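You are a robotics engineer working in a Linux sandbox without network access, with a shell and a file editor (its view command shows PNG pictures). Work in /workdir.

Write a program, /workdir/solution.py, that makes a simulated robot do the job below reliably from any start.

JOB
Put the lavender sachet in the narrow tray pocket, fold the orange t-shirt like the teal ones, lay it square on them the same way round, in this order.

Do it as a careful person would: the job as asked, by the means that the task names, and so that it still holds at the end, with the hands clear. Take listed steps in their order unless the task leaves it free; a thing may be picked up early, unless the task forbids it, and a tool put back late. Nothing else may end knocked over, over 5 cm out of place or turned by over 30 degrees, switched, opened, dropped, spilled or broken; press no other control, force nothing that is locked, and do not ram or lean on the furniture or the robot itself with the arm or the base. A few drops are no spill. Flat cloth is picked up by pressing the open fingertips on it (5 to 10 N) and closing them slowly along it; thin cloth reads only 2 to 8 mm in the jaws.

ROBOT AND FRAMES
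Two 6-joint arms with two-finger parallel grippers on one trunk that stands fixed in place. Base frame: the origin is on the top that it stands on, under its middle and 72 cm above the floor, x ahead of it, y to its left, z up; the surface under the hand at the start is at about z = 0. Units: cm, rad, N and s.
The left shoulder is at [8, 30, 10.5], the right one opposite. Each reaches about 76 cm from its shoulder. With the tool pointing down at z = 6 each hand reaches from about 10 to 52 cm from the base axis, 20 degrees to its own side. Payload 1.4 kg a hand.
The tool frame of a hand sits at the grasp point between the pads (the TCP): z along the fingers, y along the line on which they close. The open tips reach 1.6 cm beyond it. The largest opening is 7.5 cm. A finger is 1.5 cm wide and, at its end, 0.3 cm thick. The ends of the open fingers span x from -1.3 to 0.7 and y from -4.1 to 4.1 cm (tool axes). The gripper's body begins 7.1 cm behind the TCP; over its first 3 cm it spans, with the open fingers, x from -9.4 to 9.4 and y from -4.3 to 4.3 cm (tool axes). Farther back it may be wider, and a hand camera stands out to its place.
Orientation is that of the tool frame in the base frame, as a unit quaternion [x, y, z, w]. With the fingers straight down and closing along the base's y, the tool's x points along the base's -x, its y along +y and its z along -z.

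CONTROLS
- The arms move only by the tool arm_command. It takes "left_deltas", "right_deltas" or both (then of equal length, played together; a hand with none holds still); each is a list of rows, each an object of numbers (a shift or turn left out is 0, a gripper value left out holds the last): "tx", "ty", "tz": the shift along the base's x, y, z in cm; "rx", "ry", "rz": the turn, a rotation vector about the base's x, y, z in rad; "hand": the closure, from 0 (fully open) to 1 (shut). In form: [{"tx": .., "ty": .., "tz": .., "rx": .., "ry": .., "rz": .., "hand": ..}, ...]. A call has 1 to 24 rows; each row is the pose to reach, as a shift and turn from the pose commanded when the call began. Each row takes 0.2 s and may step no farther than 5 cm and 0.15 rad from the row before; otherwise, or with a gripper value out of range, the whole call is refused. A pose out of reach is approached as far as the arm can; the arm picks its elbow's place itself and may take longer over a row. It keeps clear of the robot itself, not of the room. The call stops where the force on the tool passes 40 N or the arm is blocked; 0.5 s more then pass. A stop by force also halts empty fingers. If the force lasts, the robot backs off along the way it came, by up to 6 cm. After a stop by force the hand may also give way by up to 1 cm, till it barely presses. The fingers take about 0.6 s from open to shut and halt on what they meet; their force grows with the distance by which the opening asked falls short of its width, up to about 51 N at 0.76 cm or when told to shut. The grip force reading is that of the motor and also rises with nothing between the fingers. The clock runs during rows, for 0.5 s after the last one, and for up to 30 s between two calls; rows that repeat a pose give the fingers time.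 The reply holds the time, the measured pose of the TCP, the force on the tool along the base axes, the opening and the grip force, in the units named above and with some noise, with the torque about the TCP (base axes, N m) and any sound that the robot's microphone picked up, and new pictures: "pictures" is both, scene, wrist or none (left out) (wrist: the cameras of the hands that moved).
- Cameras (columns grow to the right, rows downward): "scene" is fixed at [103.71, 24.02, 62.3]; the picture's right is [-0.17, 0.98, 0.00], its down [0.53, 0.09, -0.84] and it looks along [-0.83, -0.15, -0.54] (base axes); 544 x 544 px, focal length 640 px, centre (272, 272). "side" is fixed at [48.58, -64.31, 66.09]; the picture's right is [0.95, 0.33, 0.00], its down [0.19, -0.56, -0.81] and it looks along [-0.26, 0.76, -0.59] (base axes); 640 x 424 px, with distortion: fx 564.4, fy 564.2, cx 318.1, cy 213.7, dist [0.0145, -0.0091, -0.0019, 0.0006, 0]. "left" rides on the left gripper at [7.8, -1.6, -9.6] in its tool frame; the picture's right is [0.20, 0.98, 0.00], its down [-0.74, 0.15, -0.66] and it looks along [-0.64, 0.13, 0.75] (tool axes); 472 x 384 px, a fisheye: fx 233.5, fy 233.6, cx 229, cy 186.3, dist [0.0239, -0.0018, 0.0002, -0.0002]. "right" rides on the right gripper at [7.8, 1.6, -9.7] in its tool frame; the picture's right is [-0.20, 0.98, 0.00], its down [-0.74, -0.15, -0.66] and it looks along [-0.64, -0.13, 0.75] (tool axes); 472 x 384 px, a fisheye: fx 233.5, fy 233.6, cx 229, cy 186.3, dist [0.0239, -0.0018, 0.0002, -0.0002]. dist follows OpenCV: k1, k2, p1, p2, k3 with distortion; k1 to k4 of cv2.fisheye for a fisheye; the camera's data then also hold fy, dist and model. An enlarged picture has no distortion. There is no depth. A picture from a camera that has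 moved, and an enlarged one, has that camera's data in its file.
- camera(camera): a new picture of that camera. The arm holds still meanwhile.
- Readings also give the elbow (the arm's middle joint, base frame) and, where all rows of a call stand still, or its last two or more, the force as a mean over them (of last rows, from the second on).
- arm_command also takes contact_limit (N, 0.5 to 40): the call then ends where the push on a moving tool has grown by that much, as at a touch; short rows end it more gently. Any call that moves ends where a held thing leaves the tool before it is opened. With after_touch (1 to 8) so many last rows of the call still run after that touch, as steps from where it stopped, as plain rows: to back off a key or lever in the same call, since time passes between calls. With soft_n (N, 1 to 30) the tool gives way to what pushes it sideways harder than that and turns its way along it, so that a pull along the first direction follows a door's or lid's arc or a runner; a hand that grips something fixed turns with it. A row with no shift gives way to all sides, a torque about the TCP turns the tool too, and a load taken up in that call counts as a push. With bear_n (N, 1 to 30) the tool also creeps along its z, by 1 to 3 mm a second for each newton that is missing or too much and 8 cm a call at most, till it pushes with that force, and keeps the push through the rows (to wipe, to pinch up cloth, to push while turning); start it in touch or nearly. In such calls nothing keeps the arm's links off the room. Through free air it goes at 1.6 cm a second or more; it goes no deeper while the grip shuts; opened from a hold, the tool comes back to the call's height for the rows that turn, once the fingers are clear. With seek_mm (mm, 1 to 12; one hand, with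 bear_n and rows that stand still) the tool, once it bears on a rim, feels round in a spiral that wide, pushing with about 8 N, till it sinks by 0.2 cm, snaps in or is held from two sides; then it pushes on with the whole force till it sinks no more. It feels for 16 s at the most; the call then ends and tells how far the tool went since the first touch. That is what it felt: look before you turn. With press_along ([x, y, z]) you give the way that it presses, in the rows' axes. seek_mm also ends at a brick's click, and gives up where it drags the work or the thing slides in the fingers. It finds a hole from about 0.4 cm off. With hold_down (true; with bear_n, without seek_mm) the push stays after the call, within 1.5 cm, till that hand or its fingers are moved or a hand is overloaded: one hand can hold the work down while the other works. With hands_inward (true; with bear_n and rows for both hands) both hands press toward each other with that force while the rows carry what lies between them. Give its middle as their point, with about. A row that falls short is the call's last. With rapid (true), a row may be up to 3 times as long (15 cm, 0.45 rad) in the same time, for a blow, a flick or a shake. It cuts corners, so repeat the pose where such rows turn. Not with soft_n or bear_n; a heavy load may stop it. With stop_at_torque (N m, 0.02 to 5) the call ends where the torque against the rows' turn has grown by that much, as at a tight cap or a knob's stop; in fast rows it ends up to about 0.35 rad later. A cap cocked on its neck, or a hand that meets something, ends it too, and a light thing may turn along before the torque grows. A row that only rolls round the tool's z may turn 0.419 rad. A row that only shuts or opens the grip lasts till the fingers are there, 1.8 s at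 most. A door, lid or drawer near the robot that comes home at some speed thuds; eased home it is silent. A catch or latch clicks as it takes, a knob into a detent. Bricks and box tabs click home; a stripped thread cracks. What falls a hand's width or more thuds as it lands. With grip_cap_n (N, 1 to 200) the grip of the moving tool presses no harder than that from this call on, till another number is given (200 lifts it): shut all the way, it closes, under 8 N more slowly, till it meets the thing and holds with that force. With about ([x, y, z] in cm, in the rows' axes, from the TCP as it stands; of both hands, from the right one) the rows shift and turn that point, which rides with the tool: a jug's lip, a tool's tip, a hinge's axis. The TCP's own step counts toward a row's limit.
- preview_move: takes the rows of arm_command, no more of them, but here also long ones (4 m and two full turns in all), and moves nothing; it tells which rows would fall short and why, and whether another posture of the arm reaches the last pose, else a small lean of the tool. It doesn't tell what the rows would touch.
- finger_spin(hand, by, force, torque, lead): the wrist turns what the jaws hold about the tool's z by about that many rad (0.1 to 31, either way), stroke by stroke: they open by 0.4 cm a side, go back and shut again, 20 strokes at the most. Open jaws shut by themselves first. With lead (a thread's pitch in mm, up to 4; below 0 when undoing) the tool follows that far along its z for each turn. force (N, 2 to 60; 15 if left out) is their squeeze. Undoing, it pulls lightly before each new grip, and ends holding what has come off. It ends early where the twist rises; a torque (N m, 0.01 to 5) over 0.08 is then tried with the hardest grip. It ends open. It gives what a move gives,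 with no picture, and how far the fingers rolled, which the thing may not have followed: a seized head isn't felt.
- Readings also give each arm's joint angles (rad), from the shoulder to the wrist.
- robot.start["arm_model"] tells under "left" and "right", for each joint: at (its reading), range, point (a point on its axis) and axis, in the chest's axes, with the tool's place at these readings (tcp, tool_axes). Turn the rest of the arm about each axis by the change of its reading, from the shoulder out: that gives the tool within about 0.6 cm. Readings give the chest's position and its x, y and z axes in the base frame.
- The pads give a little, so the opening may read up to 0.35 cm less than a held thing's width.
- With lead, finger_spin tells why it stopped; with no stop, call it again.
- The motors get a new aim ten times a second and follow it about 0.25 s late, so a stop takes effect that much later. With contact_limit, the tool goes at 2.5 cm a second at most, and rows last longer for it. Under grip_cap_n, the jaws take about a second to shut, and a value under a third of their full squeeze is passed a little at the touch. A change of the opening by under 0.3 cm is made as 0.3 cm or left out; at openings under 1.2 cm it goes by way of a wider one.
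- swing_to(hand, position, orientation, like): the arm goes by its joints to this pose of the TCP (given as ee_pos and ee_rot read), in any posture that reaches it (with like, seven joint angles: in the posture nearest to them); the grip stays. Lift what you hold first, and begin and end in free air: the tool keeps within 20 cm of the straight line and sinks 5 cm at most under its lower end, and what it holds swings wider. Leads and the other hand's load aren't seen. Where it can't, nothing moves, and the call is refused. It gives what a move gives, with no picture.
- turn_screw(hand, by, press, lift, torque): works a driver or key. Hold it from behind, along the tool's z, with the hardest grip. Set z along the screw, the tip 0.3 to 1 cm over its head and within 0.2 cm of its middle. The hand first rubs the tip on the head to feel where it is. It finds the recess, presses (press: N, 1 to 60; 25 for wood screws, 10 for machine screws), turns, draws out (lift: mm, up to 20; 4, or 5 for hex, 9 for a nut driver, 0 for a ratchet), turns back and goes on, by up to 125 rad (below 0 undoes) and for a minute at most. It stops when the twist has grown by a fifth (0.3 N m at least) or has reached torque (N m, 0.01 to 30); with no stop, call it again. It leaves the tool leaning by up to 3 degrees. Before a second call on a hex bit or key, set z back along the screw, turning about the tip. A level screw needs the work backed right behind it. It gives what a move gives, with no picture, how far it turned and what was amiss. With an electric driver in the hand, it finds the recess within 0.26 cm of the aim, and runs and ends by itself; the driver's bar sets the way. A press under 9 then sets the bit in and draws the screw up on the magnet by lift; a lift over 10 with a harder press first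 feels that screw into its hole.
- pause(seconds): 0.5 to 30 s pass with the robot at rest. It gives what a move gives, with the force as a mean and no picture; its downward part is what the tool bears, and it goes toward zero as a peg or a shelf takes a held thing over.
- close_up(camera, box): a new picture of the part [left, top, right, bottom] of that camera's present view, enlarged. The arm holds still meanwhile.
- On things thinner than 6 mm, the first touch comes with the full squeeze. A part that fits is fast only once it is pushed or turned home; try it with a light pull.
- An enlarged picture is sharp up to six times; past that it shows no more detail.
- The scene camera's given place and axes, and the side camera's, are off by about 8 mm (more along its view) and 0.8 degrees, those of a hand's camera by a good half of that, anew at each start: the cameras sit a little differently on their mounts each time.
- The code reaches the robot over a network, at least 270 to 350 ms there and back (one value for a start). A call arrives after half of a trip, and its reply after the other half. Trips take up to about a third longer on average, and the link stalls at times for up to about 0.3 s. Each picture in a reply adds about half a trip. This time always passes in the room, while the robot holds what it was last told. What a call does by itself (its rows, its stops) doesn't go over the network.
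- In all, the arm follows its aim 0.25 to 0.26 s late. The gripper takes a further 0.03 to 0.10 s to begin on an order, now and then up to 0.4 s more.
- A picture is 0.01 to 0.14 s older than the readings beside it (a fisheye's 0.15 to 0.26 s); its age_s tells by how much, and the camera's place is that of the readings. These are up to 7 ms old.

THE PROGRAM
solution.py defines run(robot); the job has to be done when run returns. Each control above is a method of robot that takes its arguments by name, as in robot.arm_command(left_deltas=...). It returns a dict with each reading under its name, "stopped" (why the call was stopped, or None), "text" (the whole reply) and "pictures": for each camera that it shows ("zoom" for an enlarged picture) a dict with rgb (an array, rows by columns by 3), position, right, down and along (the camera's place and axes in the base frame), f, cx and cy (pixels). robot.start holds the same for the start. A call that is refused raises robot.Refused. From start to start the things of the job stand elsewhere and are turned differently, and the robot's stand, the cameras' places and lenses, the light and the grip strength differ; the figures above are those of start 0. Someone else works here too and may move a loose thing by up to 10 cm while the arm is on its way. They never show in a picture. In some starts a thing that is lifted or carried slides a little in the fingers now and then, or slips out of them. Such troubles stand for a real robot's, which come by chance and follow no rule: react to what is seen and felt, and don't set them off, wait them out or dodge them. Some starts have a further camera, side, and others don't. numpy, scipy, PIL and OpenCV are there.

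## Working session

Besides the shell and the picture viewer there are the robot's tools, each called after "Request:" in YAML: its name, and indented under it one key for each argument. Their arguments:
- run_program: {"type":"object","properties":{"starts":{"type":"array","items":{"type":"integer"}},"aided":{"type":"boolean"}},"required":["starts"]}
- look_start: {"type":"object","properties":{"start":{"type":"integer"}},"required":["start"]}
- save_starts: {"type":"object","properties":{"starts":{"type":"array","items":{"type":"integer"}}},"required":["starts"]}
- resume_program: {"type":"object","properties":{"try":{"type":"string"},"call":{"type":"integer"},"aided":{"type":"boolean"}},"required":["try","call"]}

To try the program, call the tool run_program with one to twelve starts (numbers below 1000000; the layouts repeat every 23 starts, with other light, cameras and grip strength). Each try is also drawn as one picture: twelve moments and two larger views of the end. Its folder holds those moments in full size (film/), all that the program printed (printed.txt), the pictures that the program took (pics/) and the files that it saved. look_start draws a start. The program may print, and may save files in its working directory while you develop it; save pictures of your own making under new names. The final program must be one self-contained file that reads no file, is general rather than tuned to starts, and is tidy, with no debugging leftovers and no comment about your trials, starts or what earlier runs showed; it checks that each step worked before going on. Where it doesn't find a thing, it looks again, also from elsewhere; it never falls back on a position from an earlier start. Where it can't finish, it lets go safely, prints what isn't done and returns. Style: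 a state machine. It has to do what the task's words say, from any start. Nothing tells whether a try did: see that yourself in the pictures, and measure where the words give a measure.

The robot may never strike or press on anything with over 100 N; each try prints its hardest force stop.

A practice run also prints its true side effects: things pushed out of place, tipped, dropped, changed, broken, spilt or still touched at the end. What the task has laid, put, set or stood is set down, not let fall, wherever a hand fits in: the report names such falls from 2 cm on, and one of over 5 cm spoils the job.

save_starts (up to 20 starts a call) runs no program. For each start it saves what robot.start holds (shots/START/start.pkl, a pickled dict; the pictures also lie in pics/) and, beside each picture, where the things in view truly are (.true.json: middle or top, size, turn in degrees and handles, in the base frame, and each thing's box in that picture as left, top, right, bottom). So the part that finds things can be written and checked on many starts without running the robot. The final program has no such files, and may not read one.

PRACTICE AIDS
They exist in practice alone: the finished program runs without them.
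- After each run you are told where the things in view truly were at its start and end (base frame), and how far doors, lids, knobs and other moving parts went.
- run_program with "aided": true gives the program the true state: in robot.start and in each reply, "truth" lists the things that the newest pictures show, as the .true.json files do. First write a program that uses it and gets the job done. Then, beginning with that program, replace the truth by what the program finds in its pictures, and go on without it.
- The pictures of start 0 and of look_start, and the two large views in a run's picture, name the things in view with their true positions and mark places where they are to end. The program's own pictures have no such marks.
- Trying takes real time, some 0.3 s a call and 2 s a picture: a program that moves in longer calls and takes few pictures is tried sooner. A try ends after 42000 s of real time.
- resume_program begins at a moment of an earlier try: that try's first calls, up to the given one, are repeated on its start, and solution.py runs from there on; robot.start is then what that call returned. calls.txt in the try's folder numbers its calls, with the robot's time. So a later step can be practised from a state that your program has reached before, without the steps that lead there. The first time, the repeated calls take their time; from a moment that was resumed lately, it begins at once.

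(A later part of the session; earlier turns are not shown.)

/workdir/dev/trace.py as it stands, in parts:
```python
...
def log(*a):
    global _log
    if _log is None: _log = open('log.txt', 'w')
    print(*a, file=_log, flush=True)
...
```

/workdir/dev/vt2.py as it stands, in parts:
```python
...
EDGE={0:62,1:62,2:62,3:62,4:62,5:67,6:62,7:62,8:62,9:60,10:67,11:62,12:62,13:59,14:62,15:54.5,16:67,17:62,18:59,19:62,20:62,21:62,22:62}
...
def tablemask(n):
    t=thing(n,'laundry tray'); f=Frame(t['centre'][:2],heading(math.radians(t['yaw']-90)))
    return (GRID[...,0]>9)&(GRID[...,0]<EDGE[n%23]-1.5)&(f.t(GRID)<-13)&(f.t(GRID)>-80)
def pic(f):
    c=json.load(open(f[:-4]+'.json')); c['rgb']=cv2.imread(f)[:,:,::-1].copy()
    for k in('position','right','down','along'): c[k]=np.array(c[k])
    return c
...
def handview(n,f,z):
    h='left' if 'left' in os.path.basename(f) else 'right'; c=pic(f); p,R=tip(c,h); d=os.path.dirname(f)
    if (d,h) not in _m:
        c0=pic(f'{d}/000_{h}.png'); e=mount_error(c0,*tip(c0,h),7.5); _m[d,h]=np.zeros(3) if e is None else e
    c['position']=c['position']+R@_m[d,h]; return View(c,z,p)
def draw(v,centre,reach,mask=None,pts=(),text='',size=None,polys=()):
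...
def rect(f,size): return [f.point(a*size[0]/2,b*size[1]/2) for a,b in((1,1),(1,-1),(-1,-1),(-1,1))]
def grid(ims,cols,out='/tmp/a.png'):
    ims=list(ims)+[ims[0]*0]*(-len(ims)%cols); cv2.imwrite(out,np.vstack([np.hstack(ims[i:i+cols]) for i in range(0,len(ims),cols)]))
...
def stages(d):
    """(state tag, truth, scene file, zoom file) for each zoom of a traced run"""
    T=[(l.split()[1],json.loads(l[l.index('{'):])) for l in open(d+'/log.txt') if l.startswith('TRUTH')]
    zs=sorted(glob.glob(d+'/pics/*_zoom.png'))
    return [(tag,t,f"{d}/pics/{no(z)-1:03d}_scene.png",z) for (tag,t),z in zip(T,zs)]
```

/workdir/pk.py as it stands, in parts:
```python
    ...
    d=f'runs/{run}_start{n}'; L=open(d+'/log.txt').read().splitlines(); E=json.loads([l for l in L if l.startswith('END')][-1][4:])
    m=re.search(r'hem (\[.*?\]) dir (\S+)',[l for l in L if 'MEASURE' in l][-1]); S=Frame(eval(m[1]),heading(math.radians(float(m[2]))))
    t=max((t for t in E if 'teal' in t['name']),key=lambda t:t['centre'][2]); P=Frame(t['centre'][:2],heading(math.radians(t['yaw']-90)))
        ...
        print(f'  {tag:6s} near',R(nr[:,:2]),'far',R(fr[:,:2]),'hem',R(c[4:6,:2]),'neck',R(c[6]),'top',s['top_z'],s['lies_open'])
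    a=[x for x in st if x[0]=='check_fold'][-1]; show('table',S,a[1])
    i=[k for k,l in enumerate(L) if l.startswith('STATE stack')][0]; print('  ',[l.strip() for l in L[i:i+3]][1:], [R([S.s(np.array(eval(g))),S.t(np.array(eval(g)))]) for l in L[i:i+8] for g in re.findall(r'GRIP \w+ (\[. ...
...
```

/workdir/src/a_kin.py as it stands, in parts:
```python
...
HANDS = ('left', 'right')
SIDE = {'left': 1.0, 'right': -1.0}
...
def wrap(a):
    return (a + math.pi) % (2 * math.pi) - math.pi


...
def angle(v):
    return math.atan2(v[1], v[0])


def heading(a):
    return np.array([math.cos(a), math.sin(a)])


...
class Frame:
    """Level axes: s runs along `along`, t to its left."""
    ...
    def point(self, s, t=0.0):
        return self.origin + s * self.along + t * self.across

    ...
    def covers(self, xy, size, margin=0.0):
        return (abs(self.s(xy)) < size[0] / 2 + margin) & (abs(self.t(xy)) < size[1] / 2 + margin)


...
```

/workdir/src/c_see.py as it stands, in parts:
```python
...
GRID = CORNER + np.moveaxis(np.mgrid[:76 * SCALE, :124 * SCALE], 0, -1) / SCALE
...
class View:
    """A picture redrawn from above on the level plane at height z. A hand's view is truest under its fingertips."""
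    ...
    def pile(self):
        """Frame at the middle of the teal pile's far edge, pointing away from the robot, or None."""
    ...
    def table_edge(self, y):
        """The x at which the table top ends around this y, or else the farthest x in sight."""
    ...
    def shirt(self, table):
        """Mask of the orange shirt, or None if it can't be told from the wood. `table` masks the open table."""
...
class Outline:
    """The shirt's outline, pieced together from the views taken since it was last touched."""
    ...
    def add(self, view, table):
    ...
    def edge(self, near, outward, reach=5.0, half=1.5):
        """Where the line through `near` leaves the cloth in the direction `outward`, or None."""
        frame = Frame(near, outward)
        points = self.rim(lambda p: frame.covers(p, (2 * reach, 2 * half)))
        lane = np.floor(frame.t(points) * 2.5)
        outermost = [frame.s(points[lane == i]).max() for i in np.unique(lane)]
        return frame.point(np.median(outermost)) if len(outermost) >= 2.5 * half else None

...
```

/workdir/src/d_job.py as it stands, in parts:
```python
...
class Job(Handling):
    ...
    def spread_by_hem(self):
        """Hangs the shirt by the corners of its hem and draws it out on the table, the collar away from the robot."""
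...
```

View /tmp/b.png

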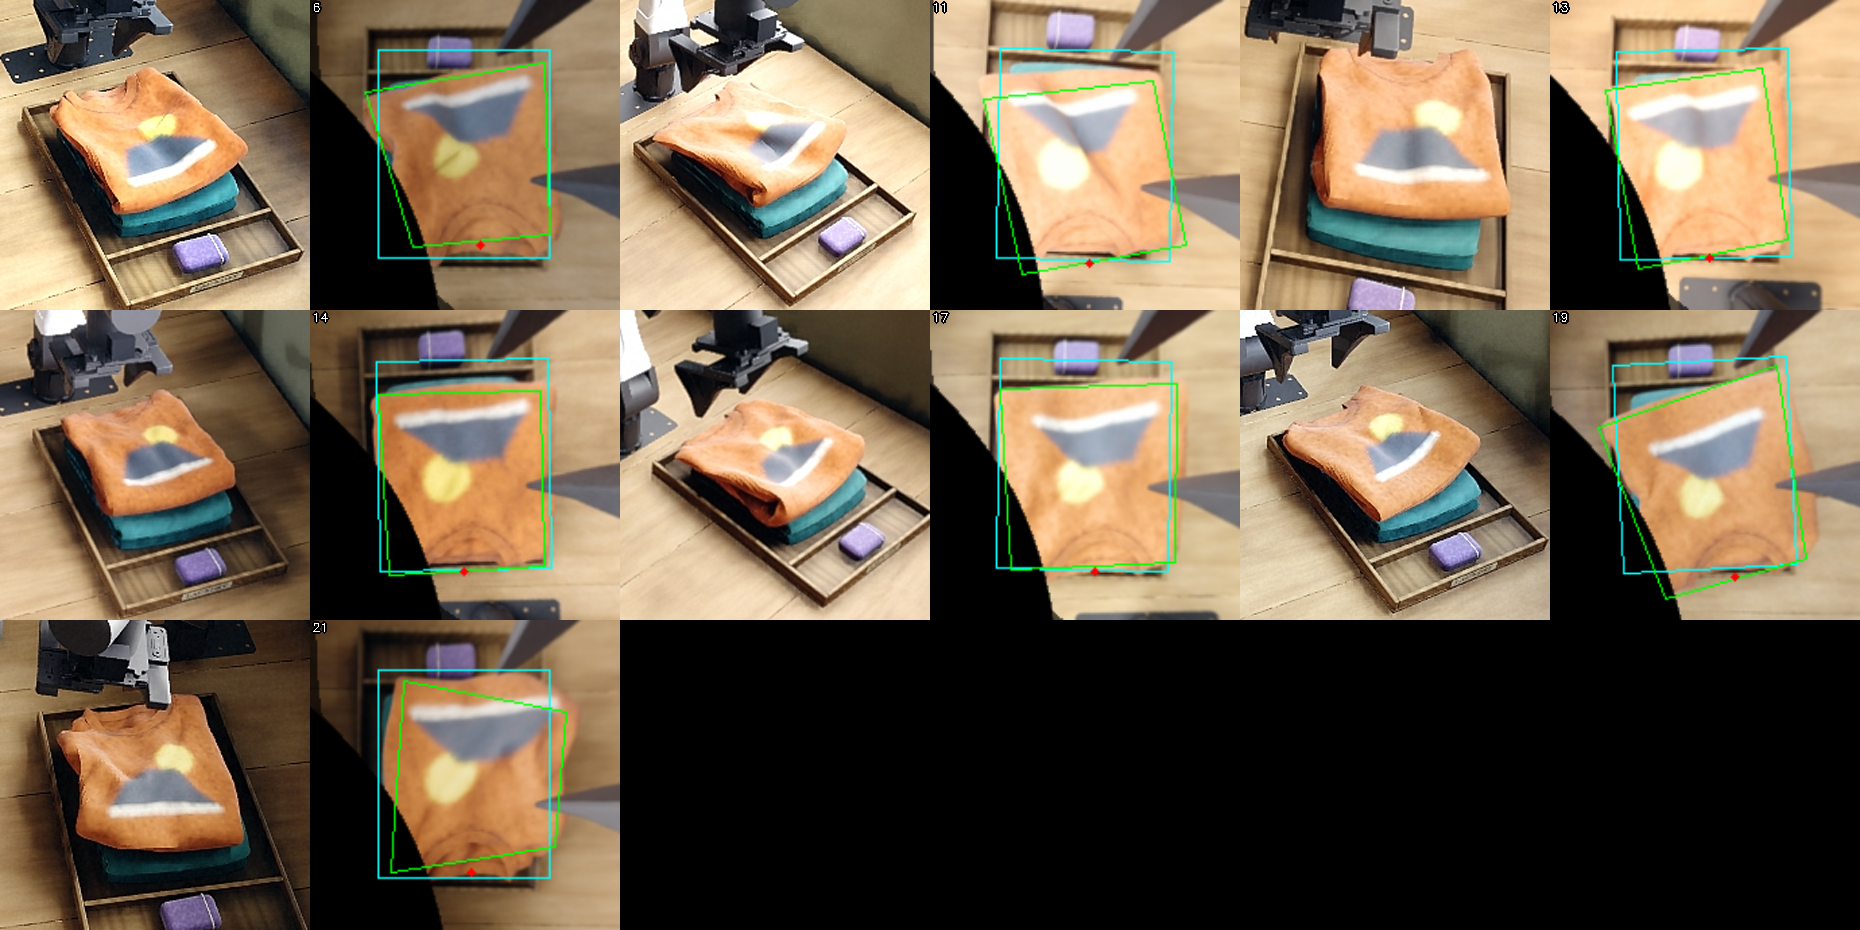

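```bash
cd /workdir && grep -A14 "STATE fold_in_half" runs/016_start18/log.txt | grep -v TRUTH | head -12 | cut -c1-420; cat dev/mock2.py; cat /tmp/m.py
```

```text
STATE fold_in_half
  collar [[42.4, 4.8], [41.7, -5.7]]
[177.8 real 10] n12 gap5.1 l cmd[49.8, -3.4, 4.8] at[50.2, -3.1, 5.8] Fz1.0 w4.85 r cmd[49.4, -18.5, 4.8] at[49.7, -18.9, 5.5] Fz1.9 w4.84 right/left
  GRIP left [50.9, -3.6] moved [-0.3, 0.0]  yaw -69 z [0.17, -0.45, -0.88]
  GRIP right [50.1, -18.3] moved [-0.8, 0.0]  yaw 66 z [0.2, 0.44, -0.88]
[191.9 real 249] n13 gap5.1 l cmd[49.4, -3.3, -0.9] at[49.8, -4.0, 0.5] Fz2.6 w0.3 r cmd[48.6, -18.5, -0.9] at[49.2, -18.1, 0.6] Fz6.1 w0.3 
  FAULT a hand fell short | time_s: 197.4 left_ee_pos: [12.88, -1.29, 6.64] left_ee_rot: [0.547, 0.799, -0.145, 0.201] left_force: [1.4, -3.2, 2.0] left_ft_torque: [0.09, 0.03, -0.02] left_grip_width: 0.29 left_gripper_force: 19.8 left_joint angles: [1.37, -0.07, 0.0, 2.162, 0.552, 1.641, 0.152] left_elbow: [6.01, 29.89, 36.79
[197.4 real 110] n24 gap-2.8 l cmd[12.7, -1.9, 4.5] at[13.1, -2.0, 5.2] Fz2.0 w0.29 r cmd[12.3, -17.1, 4.5] at[12.6, -16.8, 5.3] Fz1.8 w0.28 
TROUBLE fold_in_half a hand fell short
[198.5 real 25] n1 gap1.7 l cmd[13.1, -2.0, 2.0] at[13.1, -2.3, 2.5] Fz2.6 w0.29 r cmd[12.6, -16.8, 2.0] at[12.8, -16.8, 2.3] Fz3.1 w0.28 
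[205.8 real 205] n7 gap1.7 l cmd[13.1, -2.0, 9.0] at[13.1, -1.7, 8.2] Fz-4.2 w2.78 r cmd[12.6, -16.8, 9.0] at[12.5, -17.3, 8.3] Fz-3.1 w2.75 
[208.7 real 30] n10 gap4.9 l cmd[26.0, 17.4, 19.0] at[25.6, 17.4, 18.7] Fz-3.1 w2.78 r cmd[26.0, -34.6, 19.0] at[26.0, -34.7, 18.5] Fz-4.4 w2.75 scene
"""Kinematic stand-in with synthetic pictures; the shirt's shape is scripted from the job's state."""
import sys,pickle,json,os,time,io,contextlib,numpy as np,cv2
from scipy.spatial.transform import Rotation as Rot
sys.path[:0]=['/workdir']
import solution as S
EDGE={0:62,1:62,2:62,3:62,4:62,5:67,6:62,7:62,8:62,9:60,10:67,11:62,12:62,13:59,14:62,15:54.5,16:67,17:62,18:59,19:62,20:62,21:62,22:62}
def rect(c,yaw,l,w): f=S.Frame(c[:2],S.heading(yaw)); return np.array([f.point(a*l/2,b*w/2) for a,b in((1,1),(1,-1),(-1,-1),(-1,1))])
class Mock:
    class Refused(Exception): pass
    def __init__(s,n):
        s.n=n; s.start=pickle.load(open(f'/workdir/shots/{n}/start.pkl','rb')); s.T=json.load(open(f'/workdir/shots/{n}/pics/000_scene.true.json'))['things']; s.start['truth']=s.T
        s.t=0; s.cmd={h:(np.array(s.start[h+'_ee_pos']),Rot.from_quat(s.start[h+'_ee_rot'])) for h in S.HANDS}; s.notes={}; s.q={}; s.w={h:7.5 for h in S.HANDS}
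        s.mount={h:(s.cmd[h][1].inv().apply(np.array(s.start['pictures'][h]['position'])-s.cmd[h][0]),{k:s.cmd[h][1].inv().apply(s.start['pictures'][h][k]) for k in('right','down','along')}) for h in S.HANDS}
        get=lambda k:max((t for t in s.T if k in t['name']),key=lambda t:t.get('centre',[0,0,0])[2]); s.pile=get('teal'); s.sachet=dict(get('sachet')); s.heap=get('orange'); s.stage='heap'; s.folded=set(); s.rays={}
    def cloth(s):
        job=S.DEV['job']; y=job.lane
        if s.stage=='heap':
            c=np.array(s.heap['centre'][:2]); k=np.array(s.heap['own_corners'][2][:2]); d=S.unit(k-c); e=S.left_of(d)
            return np.array([k,c+4*d+7*e,c-9*d+6*e,c-9*d-6*e,c+4*d-7*e]),0
        if s.stage=='one': y=s.cmd['left'][0][1]-17; return np.array([[25,y-6.5],[34,y-6.5],[38,y+10],[25,y+10]]),0
        far=min(55,job.table_edge-3.5)
        if s.stage=='spread': return np.array([[far-26,y-15],[far-5,y-15],[far,y-23],[far,y+22],[far-5,y+15],[far-26,y+15]]),0
        if s.stage=='piled': return rect(s.pile['centre'],np.radians(s.pile['yaw']-90),22,18.5),6.5
        if s.stage=='half': return rect([s.hem+7.5,y],0,22,19.4),1
        side=lambda h:np.array(([[0,9.2],[38.7,9.2],[40.7,7.5],[42.5,5.3],[41.5,1]] if (h,1) in s.folded else ([[0,9.2],[10,9.5]] if (h,0) in s.folded else [[0,15]])+[[24,15],[24,19],[35,19],[40.7,7.5],[42.5,5.3],[41.5,1]]))*[1,S.SIDE[h]]
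        return np.vstack([side('left'),side('right')[::-1]])+[s.hem,y],0
    def render(s,name):
        p=dict(s.start['pictures'][name])
        if name!='scene':
            c,R=s.cmd[name]; p['position']=c+R.apply(s.mount[name][0]); p.update({k:R.apply(v) for k,v in s.mount[name][1].items()})
        H,W=p['rgb'].shape[:2]; v,u=np.mgrid[:H,:W]; x,y=(u-p['cx'])/p['f'],(v-p['cy'])/p['f']; z=np.ones_like(x)
        if name!='scene':
            td=np.hypot(x,y)+1e-9; t=td
            for _ in range(3): t=td/(1+p['dist'][0]*t*t+p['dist'][1]*t**4)
            x,y,z=x/td*np.sin(t),y/td*np.sin(t),np.cos(t)
        d=x[...,None]*np.array(p['right'])+y[...,None]*np.array(p['down'])+z[...,None]*np.array(p['along']); im=np.full((H,W,3),40,np.uint8); o=np.array(p['position'])
        layers=[(np.array([[-10,-90],[EDGE[s.n%23],-90],[EDGE[s.n%23],90],[-10,90]]),0,(205,172,130)),(rect(s.pile['centre'],np.radians(s.pile['yaw']-90),22.1,17.5),3.8,(50,140,135)),
                (rect(s.sachet['centre'],np.radians(s.sachet['yaw']),6.2,4),1.4,(150,125,190))]
        if 'job' in S.DEV: layers.append((*s.cloth(),(220,135,75)))
        for poly,h,col in layers:
            k=(h-o[2])/np.minimum(d[...,2],-1e-3); g=((o[:2]+k[...,None]*d[...,:2]+[20,100])*8).astype(np.float32)
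            m=np.zeros((1600,900),np.uint8); cv2.fillPoly(m,[np.round((poly+[20,100])*8).astype(np.int32)],1)
            im[cv2.remap(m,np.clip(g,-5,3000),None,cv2.INTER_NEAREST)>0]=col
        p['rgb']=np.clip(im+np.random.normal(0,2,im.shape),0,255).astype(np.uint8); return p
    def arm_command(s,pictures=None,**k):
        r={'stopped':None,'text':'','truth':s.T}; old=dict(s.cmd); n=max(len(k.get(h+'_deltas',[])) for h in old); assert n<=24; st=S.DEV['state']
        for i in range(n):
            tips={}
            for h in old:
                if h+'_deltas' in k:
                    w=k[h+'_deltas'][i]; p=old[h][0]+[w['tx'],w['ty'],w['tz']]; R=Rot.from_rotvec([w['rx'],w['ry'],w['rz']])*old[h][1]
                    assert np.linalg.norm(p-s.cmd[h][0])<=5 and (R*s.cmd[h][1].inv()).magnitude()<=.15,(st,h,i); s.cmd[h]=(p,R)
                    was=s.w[h]; s.w[h]=max(7.5*(1-w['hand']),4.1 if st=='stow_sachet' else .3); tip=p+1.6*R.as_matrix()[:,2]
                    if st=='stow_sachet' and was<4.2<s.w[h]: s.sachet.update(centre=tip,yaw=np.degrees(S.angle(R.as_matrix()[:,0])))
                    if st=='take_first_sleeve' and was<.31 and tip[2]>20: s.stage='one'
                    if was<.31<s.w[h]:
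                        if st=='spread_by_sleeves': s.stage='spread'
                        if st=='spread_by_hem': s.stage='flat'; s.hem=tip[0]-1.3
                        if st=='fold_sides': s.folded.add((h,int(tip[0]-s.hem>22)))
                        if st=='fold_in_half': s.stage='half'
                        if st=='stack': s.stage='piled'
                    if s.w[h]<.31<was: s.grabbed=dict(getattr(s,'grabbed',{}),**{h:tip[1]})
                M=s.cmd[h][1].as_matrix(); tips[h]=(s.cmd[h][0]+1.6*M[:,2],M); q=S.joints(h,*tips[h])
                if not ((q>S.Q_LOW-.02)&(q<S.Q_HIGH+.02)).all() and s.t>1: s.notes[st+' reach '+h[0]]=tips[h][0].round(0).tolist()
                if h in s.q and abs(q-s.q[h]).max()>.5: s.notes[st+' jump '+h[0]]=round(float(abs(q-s.q[h]).max()),2)
                s.q[h]=q
            g=S.gap(*(S.spheres(h,*tips[h]) for h in S.HANDS))
            if g<1.0: s.notes[st+' gap']=min(round(float(g),1),s.notes.get(st+' gap',9))
        for h in old: r.update({h+'_ee_pos':s.cmd[h][0].round(2).tolist(),h+'_ee_rot':s.cmd[h][1].as_quat(),h+'_force':[0,0,0],h+'_grip_width':round(s.w[h],2)})
        r['pictures']={c:s.render(c) for c in (['scene'] if pictures in('scene','both') else [])+[h for h in old if pictures in('wrist','both') and h+'_deltas' in k]}
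        s.t+=n*.2+.9; r['time_s']=s.t; return r
    def close_up(s,**k): s.t+=.55
def one(n):
    os.makedirs(f'/tmp/mock/start{n}',exist_ok=True); os.chdir(f'/tmp/mock/start{n}'); S._log=None; S.DEV.pop('job',0)
    m=Mock(n); t=time.time(); out=io.StringIO()
    with contextlib.redirect_stdout(out): S.run(m)
    return f"{n} sim {m.t:.0f} cpu {time.time()-t:.0f} {m.stage} {m.notes} {' | '.join(dict.fromkeys(out.getvalue().splitlines()))[:330]}"
if __name__=='__main__':
    import multiprocessing as mp
    with mp.Pool(2,maxtasksperchild=1) as P:
        for l in P.imap(one,[int(a) for a in sys.argv[1:]] or range(23)): print(l,flush=True)
import sys; sys.path.insert(0,'/workdir/dev')
import mock2, numpy as np
S=mock2.S
_s=S.Arms.send
def send(self,rows,options):
    if S.DEV.get('state')=='stack' and len(rows)==2:
        for i in range(0,len(rows['left']),int(sys.argv[2]) if len(sys.argv)>2 else 3):
            g=S.gap(*(S.spheres(h,*rows[h][i][:2]) for h in S.HANDS))
            print(*(f"{h[0]} {S.r1(rows[h][i][0])} z{np.round(rows[h][i][1][:,2],2).tolist()} y{np.round(rows[h][i][1][:,1],2).tolist()}" for h in S.HANDS),round(float(g),1),file=sys.stderr)
        print(file=sys.stderr)
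    _s(self,rows,options)
S.Arms.send=send
print(mock2.one(int(sys.argv[1])))
```

```bash
cd /workdir && cat > /tmp/e.py <<'E'
exec(open('/workdir/dev/vt2.py').read())
for d in sorted(glob.glob('runs/01[456]_start*'),key=lambda d:int(d.split('start')[1])):
    n=int(d.split('start')[1])
    try: L=open(d+'/log.txt').read()
    except: continue
    m=re.search(r'STATE spread_by_hem.*?\n.*?n\d+ gap\S+ l cmd\[(\S+), (\S+), 1\.4\]',L,re.S)
    if not m: continue
    st=stages(d); a=[x for x in st if x[0]=='check_flat']
    if not a: continue
    oc=np.array(a[0][1]['own_corners']); f=sorted(glob.glob(d+'/pics/*_scene.png'))[1]; v=View(pic(f),0); lane=float(m[2])-13.25
    col=v.seen[:,abs(GRID[0,:,1]-lane)<14]; 
    print(d[5:],'edge',EDGE[n],'est',round(v.table_edge(lane)+.4,1),'sight',GRID[np.nonzero(col.sum(1)>=15)[0].max(),0,0],'near',m[1],'lane',round(lane,1),'hem',np.round(oc[:2,:2],1).tolist(),'neck',a[0][1]['neck'][:2])
E
python /tmp/e.py
```

```text
015_start0 edge 62 est 62.2 sight 66.0 near 19.4 lane -3.8 hem [[17.1, -18.8], [18.0, 10.8]] neck [59.4, -4.5]
014_start1 edge 62 est 60.8 sight 64.8 near 19.0 lane 1.2 hem [[17.7, -14.3], [17.1, 15.0]] neck [58.6, 3.0]
015_start1 edge 62 est 60.8 sight 64.8 near 18.8 lane 1.2 hem [[17.5, -13.8], [17.3, 15.2]] neck [55.5, 4.6]
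015_start2 edge 62 est 61.4 sight 75.8 near 19.6 lane -13.7 hem [[17.8, -26.8], [19.0, 1.7]] neck [59.1, -14.7]
014_start3 edge 62 est 60.8 sight 64.4 near 19.0 lane -3.3 hem [[16.8, -19.2], [17.9, 11.1]] neck [58.9, -4.1]
015_start3 edge 62 est 60.8 sight 64.4 near 19.0 lane -3.3 hem [[16.9, -18.2], [18.5, 11.2]] neck [58.3, -2.6]
014_start4 edge 62 est 62.2 sight 62.6 near 18.4 lane -3.7 hem [[16.9, -18.2], [17.6, 10.2]] neck [54.8, -3.0]
015_start4 edge 62 est 62.2 sight 62.6 near 18.2 lane -3.8 hem [[17.0, -17.8], [17.4, 10.7]] neck [57.0, -2.5]
014_start5 edge 67 est 65.4 sight 69.8 near 22.0 lane -7.5 hem [[19.9, -22.3], [20.7, 7.5]] neck [60.6, -8.6]
015_start5 edge 67 est 65.4 sight 69.8 near 22.0 lane -7.5 hem [[20.1, -22.0], [20.5, 6.6]] neck [61.2, -5.4]
016_start6 edge 62 est 60.4 sight 68.4 near 17.1 lane -4.2 hem [[15.6, -19.7], [16.2, 9.2]] neck [55.4, -3.2]
016_start7 edge 62 est 62.2 sight 75.8 near 17.9 lane -12.8 hem [[15.9, -29.5], [16.2, 0.5]] neck [55.6, -11.5]
015_start8 edge 62 est 61.6 sight 72.4 near 18.2 lane -4.7 hem [[16.6, -19.3], [17.1, 9.4]] neck [58.0, -3.5]
014_start8 edge 62 est 61.6 sight 72.4 near 18.4 lane -4.7 hem [[16.2, -19.5], [17.2, 10.5]] neck [57.9, -4.8]
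016_start9 edge 60 est 59.2 sight 73.6 near 17.7 lane -15.1 hem [[15.9, -30.0], [17.0, -1.3]] neck [51.8, -14.2]
014_start10 edge 67 est 65.6 sight 66.2 near 22.0 lane -8.8 hem [[20.5, -23.7], [21.0, 5.1]] neck [62.0, -8.4]
015_start10 edge 67 est 65.6 sight 66.2 near 22.0 lane -8.8 hem [[20.9, -24.1], [21.7, 5.2]] neck [60.9, -7.9]
016_start11 edge 62 est 60.2 sight 75.8 near 17.7 lane -3.8 hem [[16.1, -19.0], [15.7, 11.3]] neck [56.8, -2.2]
015_start12 edge 62 est 61.4 sight 72.2 near 18.4 lane 2.9 hem [[17.1, -12.0], [17.5, 17.3]] neck [55.9, 4.8]
014_start12 edge 62 est 61.4 sight 72.2 near 18.6 lane 2.9 hem [[17.0, -12.2], [17.8, 17.2]] neck [58.3, 4.9]
016_start13 edge 59 est 56.4 sight 59.2 near 12.7 lane 2.9 hem [[11.8, -12.1], [11.0, 16.9]] neck [53.1, 4.1]
014_start14 edge 62 est 61.8 sight 74.2 near 19.0 lane 1.6 hem [[17.4, -13.3], [18.9, 17.5]] neck [59.3, 1.4]
016_start14 edge 62 est 61.8 sight 74.2 near 17.5 lane 1.6 hem [[16.0, -12.1], [16.6, 16.4]] neck [57.7, 2.0]
015_start15 edge 54.5 est 54.6 sight 72.2 near 13.8 lane 2.9 hem [[11.0, -8.9], [14.0, 18.1]] neck [53.2, 1.6]
014_start15 edge 54.5 est 54.6 sight 72.2 near 13.6 lane 2.9 hem [[11.3, -10.6], [13.5, 18.2]] neck [53.5, 1.4]
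016_start17 edge 62 est 62.4 sight 75.8 near 17.7 lane 2.9 hem [[17.1, -10.9], [16.4, 16.1]] neck [57.4, 4.9]
016_start18 edge 59 est 57.6 sight 61.8 near 12.9 lane -8.6 hem [[10.5, -24.4], [11.2, 5.7]] neck [51.2, -10.7]
016_start19 edge 62 est 62.0 sight 74.0 near 18.1 lane 2.9 hem [[17.5, -12.1], [16.6, 16.1]] neck [57.0, 7.4]
014_start20 edge 62 est 60.2 sight 66.6 near 19.2 lane 2.9 hem [[17.5, -11.1], [17.7, 17.9]] neck [58.7, 4.5]
016_start21 edge 62 est 61.8 sight 62.2 near 16.1 lane -16.4 hem [[13.8, -29.9], [16.5, -1.8]] neck [55.5, -16.3]
016_start22 edge 62 est 62.0 sight 64.6 near 17.5 lane -13.7 hem [[15.1, -28.3], [17.1, 1.3]] neck [53.9, -13.5]
```

```bash
cd /workdir && cat > /tmp/h.py <<'E'
exec(open('/workdir/dev/vt2.py').read())
ims=[]
for a in sys.argv[1:]:
    run,n=a.split(':'); n=int(n); d=f'runs/{run}_start{n}'; L=open(d+'/log.txt').read().splitlines(); E=json.loads([l for l in L if l.startswith('END')][-1][4:])
    t=max((t for t in E if 'teal' in t['name']),key=lambda t:t['centre'][2]); P=Frame(t['centre'][:2],heading(math.radians(t['yaw']-90)))
    b=[x for x in stages(d) if x[0]=='stack']
    for x in b[-2:]:
        z=cv2.imread(x[3]); ims.append(cv2.resize(z,(260,260),interpolation=cv2.INTER_AREA))
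    s=b[-1][1]; v=View(pic(b[-1][2]),6.3); m=v.shirt(tablemask(n)|P.covers(GRID,(22.9,18.9),5))
    ims.append(draw(v,P.origin,20,m,[(s['neck'],(0,0,255))],str(n),260,[(rect(P,(22.9,18.9)),(255,255,0)),(np.array(s['corners']),(0,255,0))]))
grid(ims,6)
E
python /tmp/h.py 016:6 016:11 016:13 016:14 016:17 016:19 016:21 015:0 2>&1 | tail -3
```

```text
(no output)
```

View /tmp/a.png

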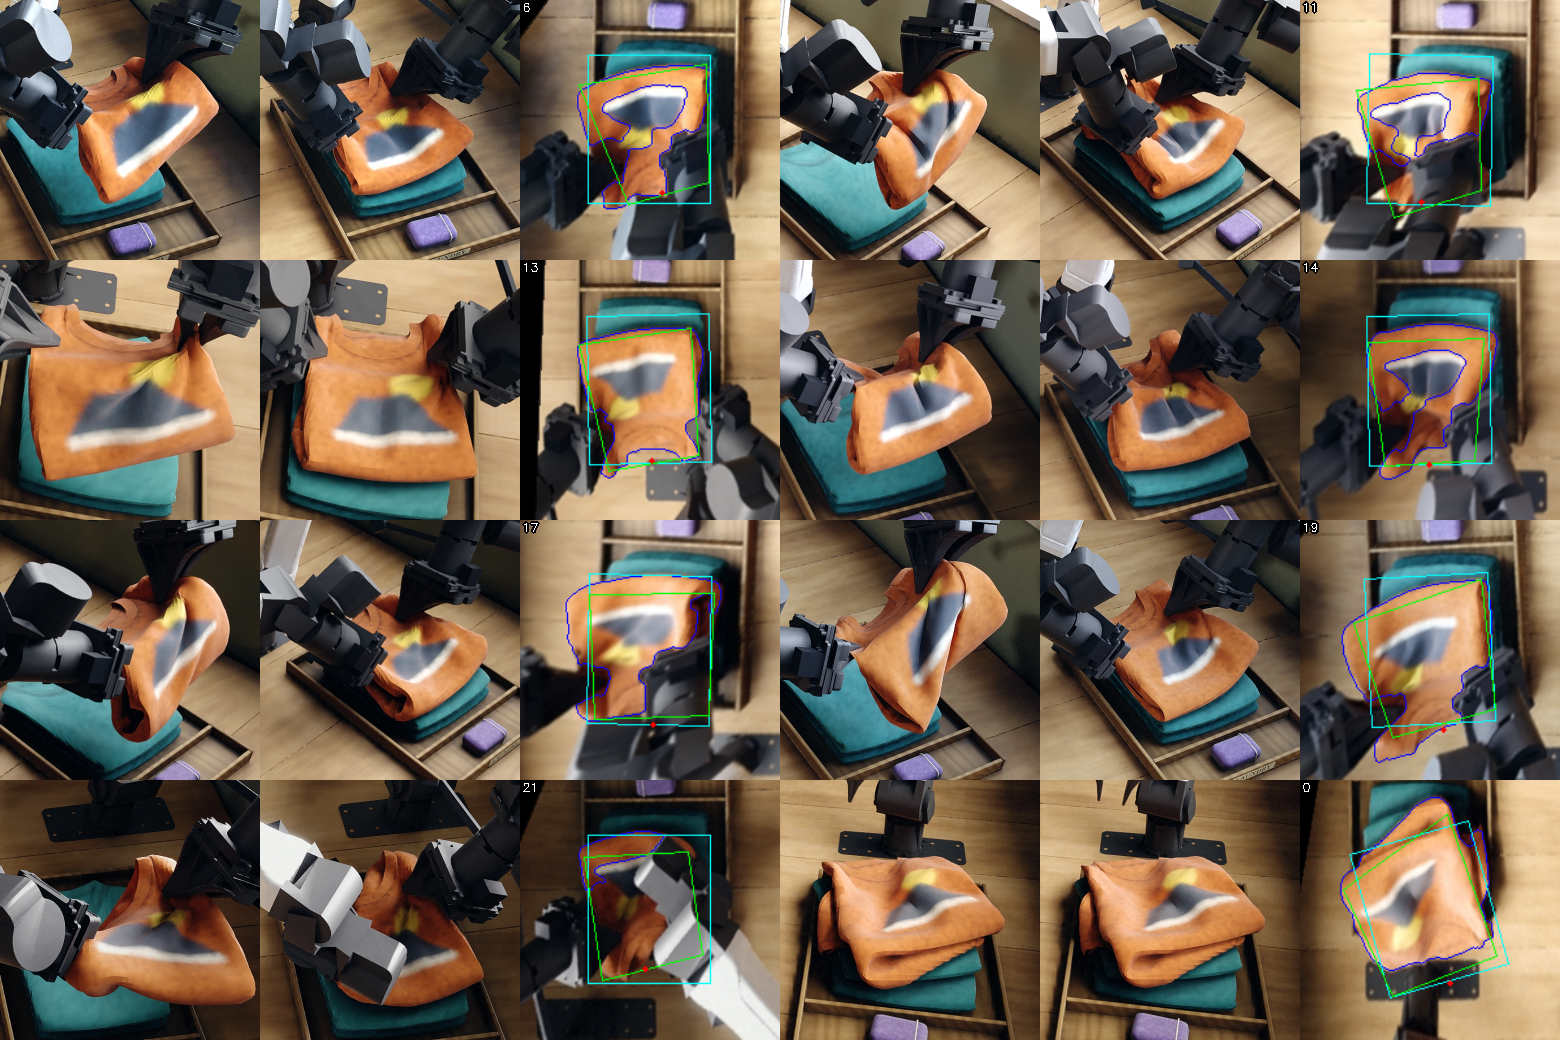

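```bash
cd /workdir && cat > /tmp/f.py <<'E'
exec(open('/workdir/dev/vt2.py').read())
from scipy import stats
def fold_edge(points, frame):
    for _ in range(2):
        s,t=frame.s(points),frame.t(points)
        lanes=np.arange(-6.5,6.6,.5)
        ends=np.array([s[abs(t-l)<.3].max(initial=-99) for l in lanes])
        slope,offset=stats.siegelslopes(ends,lanes)
        good=(abs(ends-offset-slope*lanes)<.6)&(ends>-99)
        if good.sum()<14: return None,0
        slope,offset=np.polyfit(lanes[good],ends[good],1)
        frame=Frame(frame.point(offset),frame.along-slope*frame.across)
    return frame,good.sum()
R=lambda v:np.round(np.array(v,float),1).tolist()
def rep(tag,f,s,file,z,mask):
    q=np.array(s['corners'])[:,:2]; q=q[np.argsort(f.s(q))[2:]]; q=q[np.argsort(f.t(q))]; ty=-math.degrees(math.atan2(f.s(q[1])-f.s(q[0]),f.t(q[1])-f.t(q[0])))
    m=View(pic(file),z).shirt(mask); e,g=fold_edge(GRID[m],f)
    print(f' | {tag} true s {f.s(q).mean():.1f} yaw {ty:.1f} seen',e and R([f.s(e.origin),math.degrees(wrap(angle(e.along)-angle(f.along)))]),g,end='')
for n in (6,11,13,14,17,19,21):
    d=f'runs/016_start{n}'; L=open(d+'/log.txt').read().splitlines(); E=json.loads([l for l in L if l.startswith('END')][-1][4:])
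    m=re.search(r'hem (\[.*?\]) dir (\S+)',[l for l in L if 'MEASURE' in l][-1]); S=Frame(eval(m[1]),heading(math.radians(float(m[2]))))
    t=max((t for t in E if 'teal' in t['name']),key=lambda t:t['centre'][2]); P=Frame(t['centre'][:2],heading(math.radians(t['yaw']-90)))
    st=stages(d); a=[x for x in st if x[0]=='check_fold'][-1]; b=[x for x in st if x[0]=='stack'][-1]; print(n,end='')
    M=tablemask(n)|P.covers(GRID,(22.9,18.9),5)
    rep('table',S,a[1],a[2],1.0,tablemask(n)); rep('held',P,b[1],b[2],5.8,M)
    rep('end',P,[t for t in E if 'orange' in t['name']][0],sorted(glob.glob(d+'/pics/*_scene.png'))[-1],5.8,M)
    p=View(pic(sorted(glob.glob(d+'/pics/*_scene.png'))[0]),3.8).pile(); print(' | pile',R([P.s(p.origin),P.t(p.origin),math.degrees(wrap(angle(p.along)-angle(P.along)))]))
E
python /tmp/f.py
```

```text
6 | table true s 17.7 yaw 5.5 seen [18.2, 4.6] 27 | held true s 8.3 yaw 9.6 seen [9.0, 7.7] 27 | end true s 8.4 yaw 9.5 seen [9.0, 7.6] 27 | pile [12.2, -2.5, -5.4]
11 | table true s 18.5 yaw 3.9 seen [19.2, 2.4] 27 | held true s 7.0 yaw 6.5 seen [8.3, -0.6] 23 | end true s 7.1 yaw 7.7 seen None 0 | pile [11.8, -0.4, 2.9]
13 | table true s 19.7 yaw 1.3 seen [20.6, 0.1] 27 | held true s 8.1 yaw 7.5 seen [8.9, 2.8] 25 | end true s 8.2 yaw 7.5 seen [9.0, 3.6] 27Traceback (most recent call last):
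  File "/tmp/f.py", line 27, in <module>
    p=View(pic(sorted(glob.glob(d+'/pics/*_scene.png'))[0]),3.8).pile(); print(' | pile',R([P.s(p.origin),P.t(p.origin),math.degrees(wrap(angle(p.along)-angle(P.along)))]))
                                                                                                ^^^^^^^^
AttributeError: 'NoneType' object has no attribute 'origin'
```

```bash
cd /workdir && cat > /tmp/s.py <<'E'
exec(open('/workdir/dev/vt2.py').read())
R=lambda v:np.round(np.array(v,float),1).tolist(); ims=[]
for n in (6,11,13,14,17,18,19,21):
    d=f'runs/016_start{n}'; L=open(d+'/log.txt').read().splitlines()
    m=re.search(r'hem (\[.*?\]) dir (\S+)',[l for l in L if 'MEASURE' in l][-1]); S=Frame(eval(m[1]),heading(math.radians(float(m[2]))))
    st=stages(d); fl=[x for x in st if x[0]=='check_flat'][-1]; a=[x for x in st if x[0]=='fold_sides'][-1]; s=a[1]
    F=lambda q:R(np.c_[S.s(np.array(q)[:,:2]),S.t(np.array(q)[:,:2])])
    v=View(pic(a[2]),0.9); o=Outline(); o.add(v,tablemask(n))
    e=[[o.edge(S.point(k,SIDE[h]*9),SIDE[h]*S.across,6) for h in HANDS] for k in (3,6,12,18,24,30,35)]
    print(n,'flat hem',F(fl[1]['own_corners'][:2]),'neck',F([fl[1]['neck']]),'strip',F(s['corners']),'neck',F([s['neck']]),'\n    seen',[[p is not None and R(S.t(p)) for p in r] for r in e])
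    ims.append(draw(v,S.point(21),26,o.cloth,[(p,(0,255,0)) for p in s['corners']]+[(s['neck'],(0,0,255))],str(n),380))
grid(ims,4)
E
python /tmp/s.py
```

```text
6 flat hem [[0.1, -14.7], [2.1, 14.1]] neck [[40.6, -0.3]] strip [[0.5, 6.6], [-0.7, -7.1], [40.0, -8.0], [39.7, 7.5]] neck [[40.5, -0.2]] 
    seen [[6.4, -8.5], [6.8, -9.0], [7.5, -9.6], [8.5, -10.1], [8.0, -10.0], [7.9, -9.7], [7.4, -9.5]]
11 flat hem [[0.3, -14.3], [1.2, 16.0]] neck [[41.7, 0.7]] strip [[-0.1, 7.4], [-0.4, -8.2], [39.7, -9.9], [40.5, 8.5]] neck [[41.2, 0.7]] 
    seen [[6.3, -10.4], [6.7, -10.5], [7.6, -10.6], [7.5, -11.0], [7.2, -10.9], [7.4, -11.1], [7.4, -11.1]]
13 flat hem [[0.6, -14.4], [1.0, 14.6]] neck [[42.5, 0.1]] strip [[0.1, 6.4], [0.7, -8.8], [40.8, -8.8], [41.3, 8.0]] neck [[41.6, 0.2]] 
    seen [[6.8, -8.8], [7.1, -9.1], [7.7, -9.4], [8.2, -9.2], [8.3, -9.0], [8.1, -8.9], [7.9, -9.2]]
14 flat hem [[0.9, -13.9], [1.3, 14.6]] neck [[42.5, 0.4]] strip [[-0.6, 7.1], [0.0, -8.7], [40.6, -8.2], [41.4, 8.5]] neck [[41.7, 0.5]] 
    seen [[6.8, -9.5], [7.2, -9.6], [7.6, -9.7], [7.9, -9.9], [7.9, -10.1], [8.6, -10.1], [8.8, -10.2]]
17 flat hem [[1.1, -13.5], [2.1, 13.5]] neck [[42.3, -0.3]] strip [[1.2, 7.2], [0.8, -9.0], [40.8, -9.2], [41.6, 8.1]] neck [[41.9, -0.7]] 
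    seen [[7.3, -9.1], [7.6, -9.3], [8.4, -9.0], [9.1, -9.5], [9.9, -9.4], [9.6, -10.0], [9.1, -10.1]]
18 flat hem [[0.7, -15.0], [0.6, 15.1]] neck [[41.0, -0.2]] strip [[-1.3, -8.5], [38.7, -9.4], [39.8, 7.1], [-1.0, 7.6]] neck [[39.9, -0.8]] 
    seen [[7.5, -9.3], [7.7, -9.5], [8.0, -9.7], [8.4, -10.6], [8.8, -11.1], [8.8, -11.4], [8.2, -11.1]]
19 flat hem [[-0.7, -13.2], [2.3, 14.5]] neck [[40.4, 0.4]] strip [[-0.9, 5.4], [-0.6, -10.3], [39.7, -9.2], [39.4, 8.9]] neck [[40.5, 0.4]] 
    seen [[5.5, -12.2], [6.1, -12.4], [7.4, -12.5], [8.1, -12.5], [8.2, -12.0], [8.3, -11.7], [8.7, -11.6]]
21 flat hem [[1.8, -13.9], [3.3, 14.3]] neck [[42.9, 1.5]] strip [[0.3, -6.3], [39.7, -9.0], [41.1, 9.5], [0.0, 8.5]] neck [[41.7, 0.6]] 
    seen [[8.5, -6.0], [8.6, -6.6], [9.2, -7.8], [9.7, -8.8], [9.9, -8.8], [9.8, -8.7], [10.1, -8.8]]
```

View /tmp/a.png

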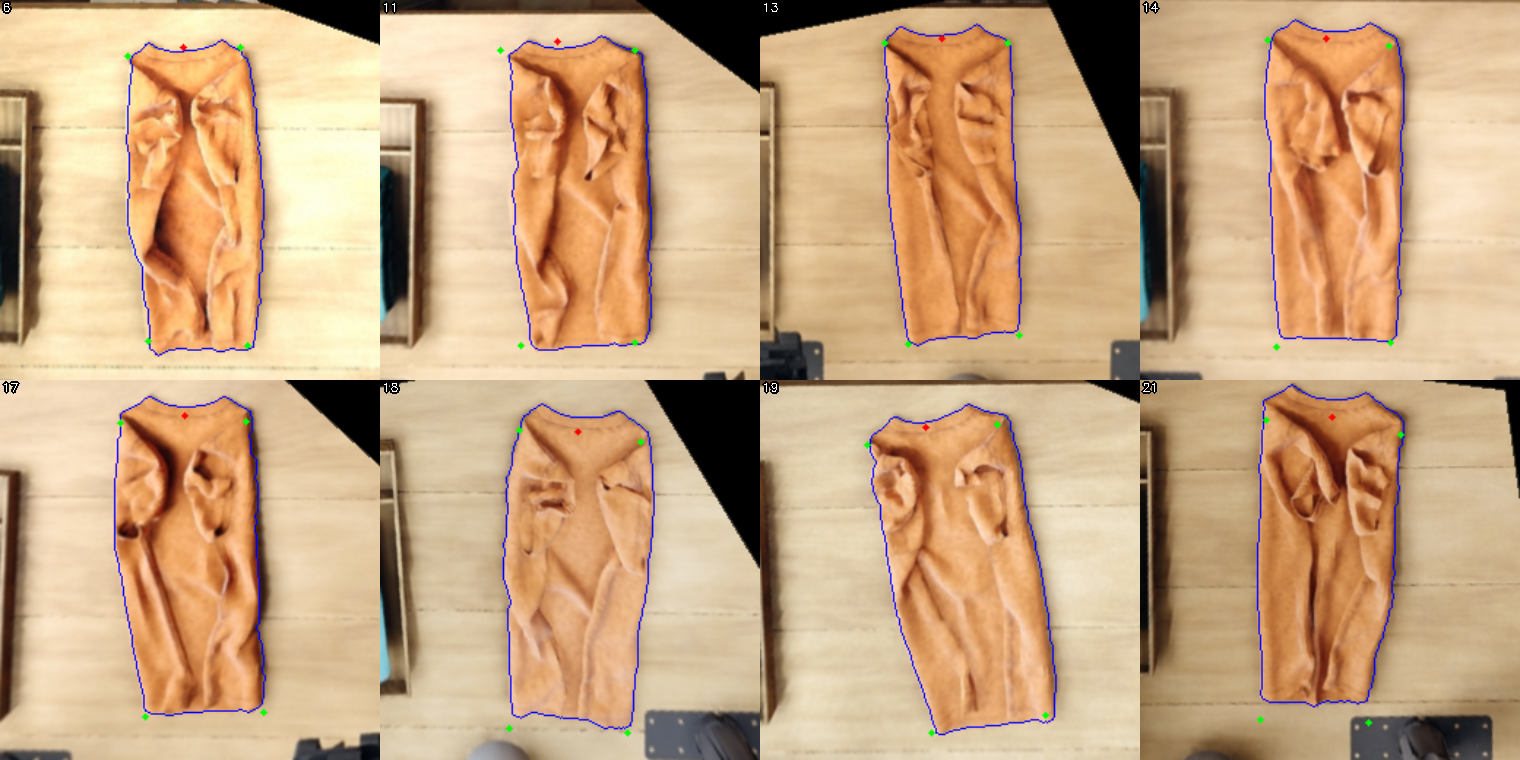

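```bash
cd /workdir && cat > /tmp/g.py <<'E'
exec(open('/workdir/dev/vt2.py').read())
ims=[]
for a in sys.argv[1:]:
    run,n=a.split(':'); n=int(n); d=f'runs/{run}_start{n}'; L=open(d+'/log.txt').read().splitlines()
    try: E=json.loads([l for l in L if l.startswith('END')][-1][4:])
    except: continue
    t=max((t for t in E if 'teal' in t['name']),key=lambda t:t['centre'][2]); P=Frame(t['centre'][:2],heading(math.radians(t['yaw']-90))); s=[t for t in E if 'orange' in t['name']][0]
    v=View(pic(sorted(glob.glob(d+'/pics/*_scene.png'))[-1]),6.3); m=v.shirt(tablemask(n)|P.covers(GRID,(22.9,18.9),5))
    ims.append(draw(v,P.origin,22,m,[(s['neck'],(0,0,255))],str(n),260,[(rect(P,(22.9,18.9)),(255,255,0)),(np.array(s['corners']),(0,255,0))]))
    w=glob.glob(d+'/pics/*_left.png')
    if run=='016':
        v=handview(n,sorted(w)[-1],7.0); m=v.shirt(np.ones(GRID.shape[:2],bool))
        ims.append(draw(v,P.origin,22,m,[(s['neck'],(0,0,255))],str(n),260,[(rect(P,(22.9,18.9)),(255,255,0)),(np.array(s['corners']),(0,255,0))]))
grid(ims,7)
E
python /tmp/g.py 016:6 016:11 016:13 016:14 016:17 016:19 016:21 015:0 015:1 015:3 015:4 015:8 015:10 015:12 2>&1 | tail -3
```

```text
(no output)
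```

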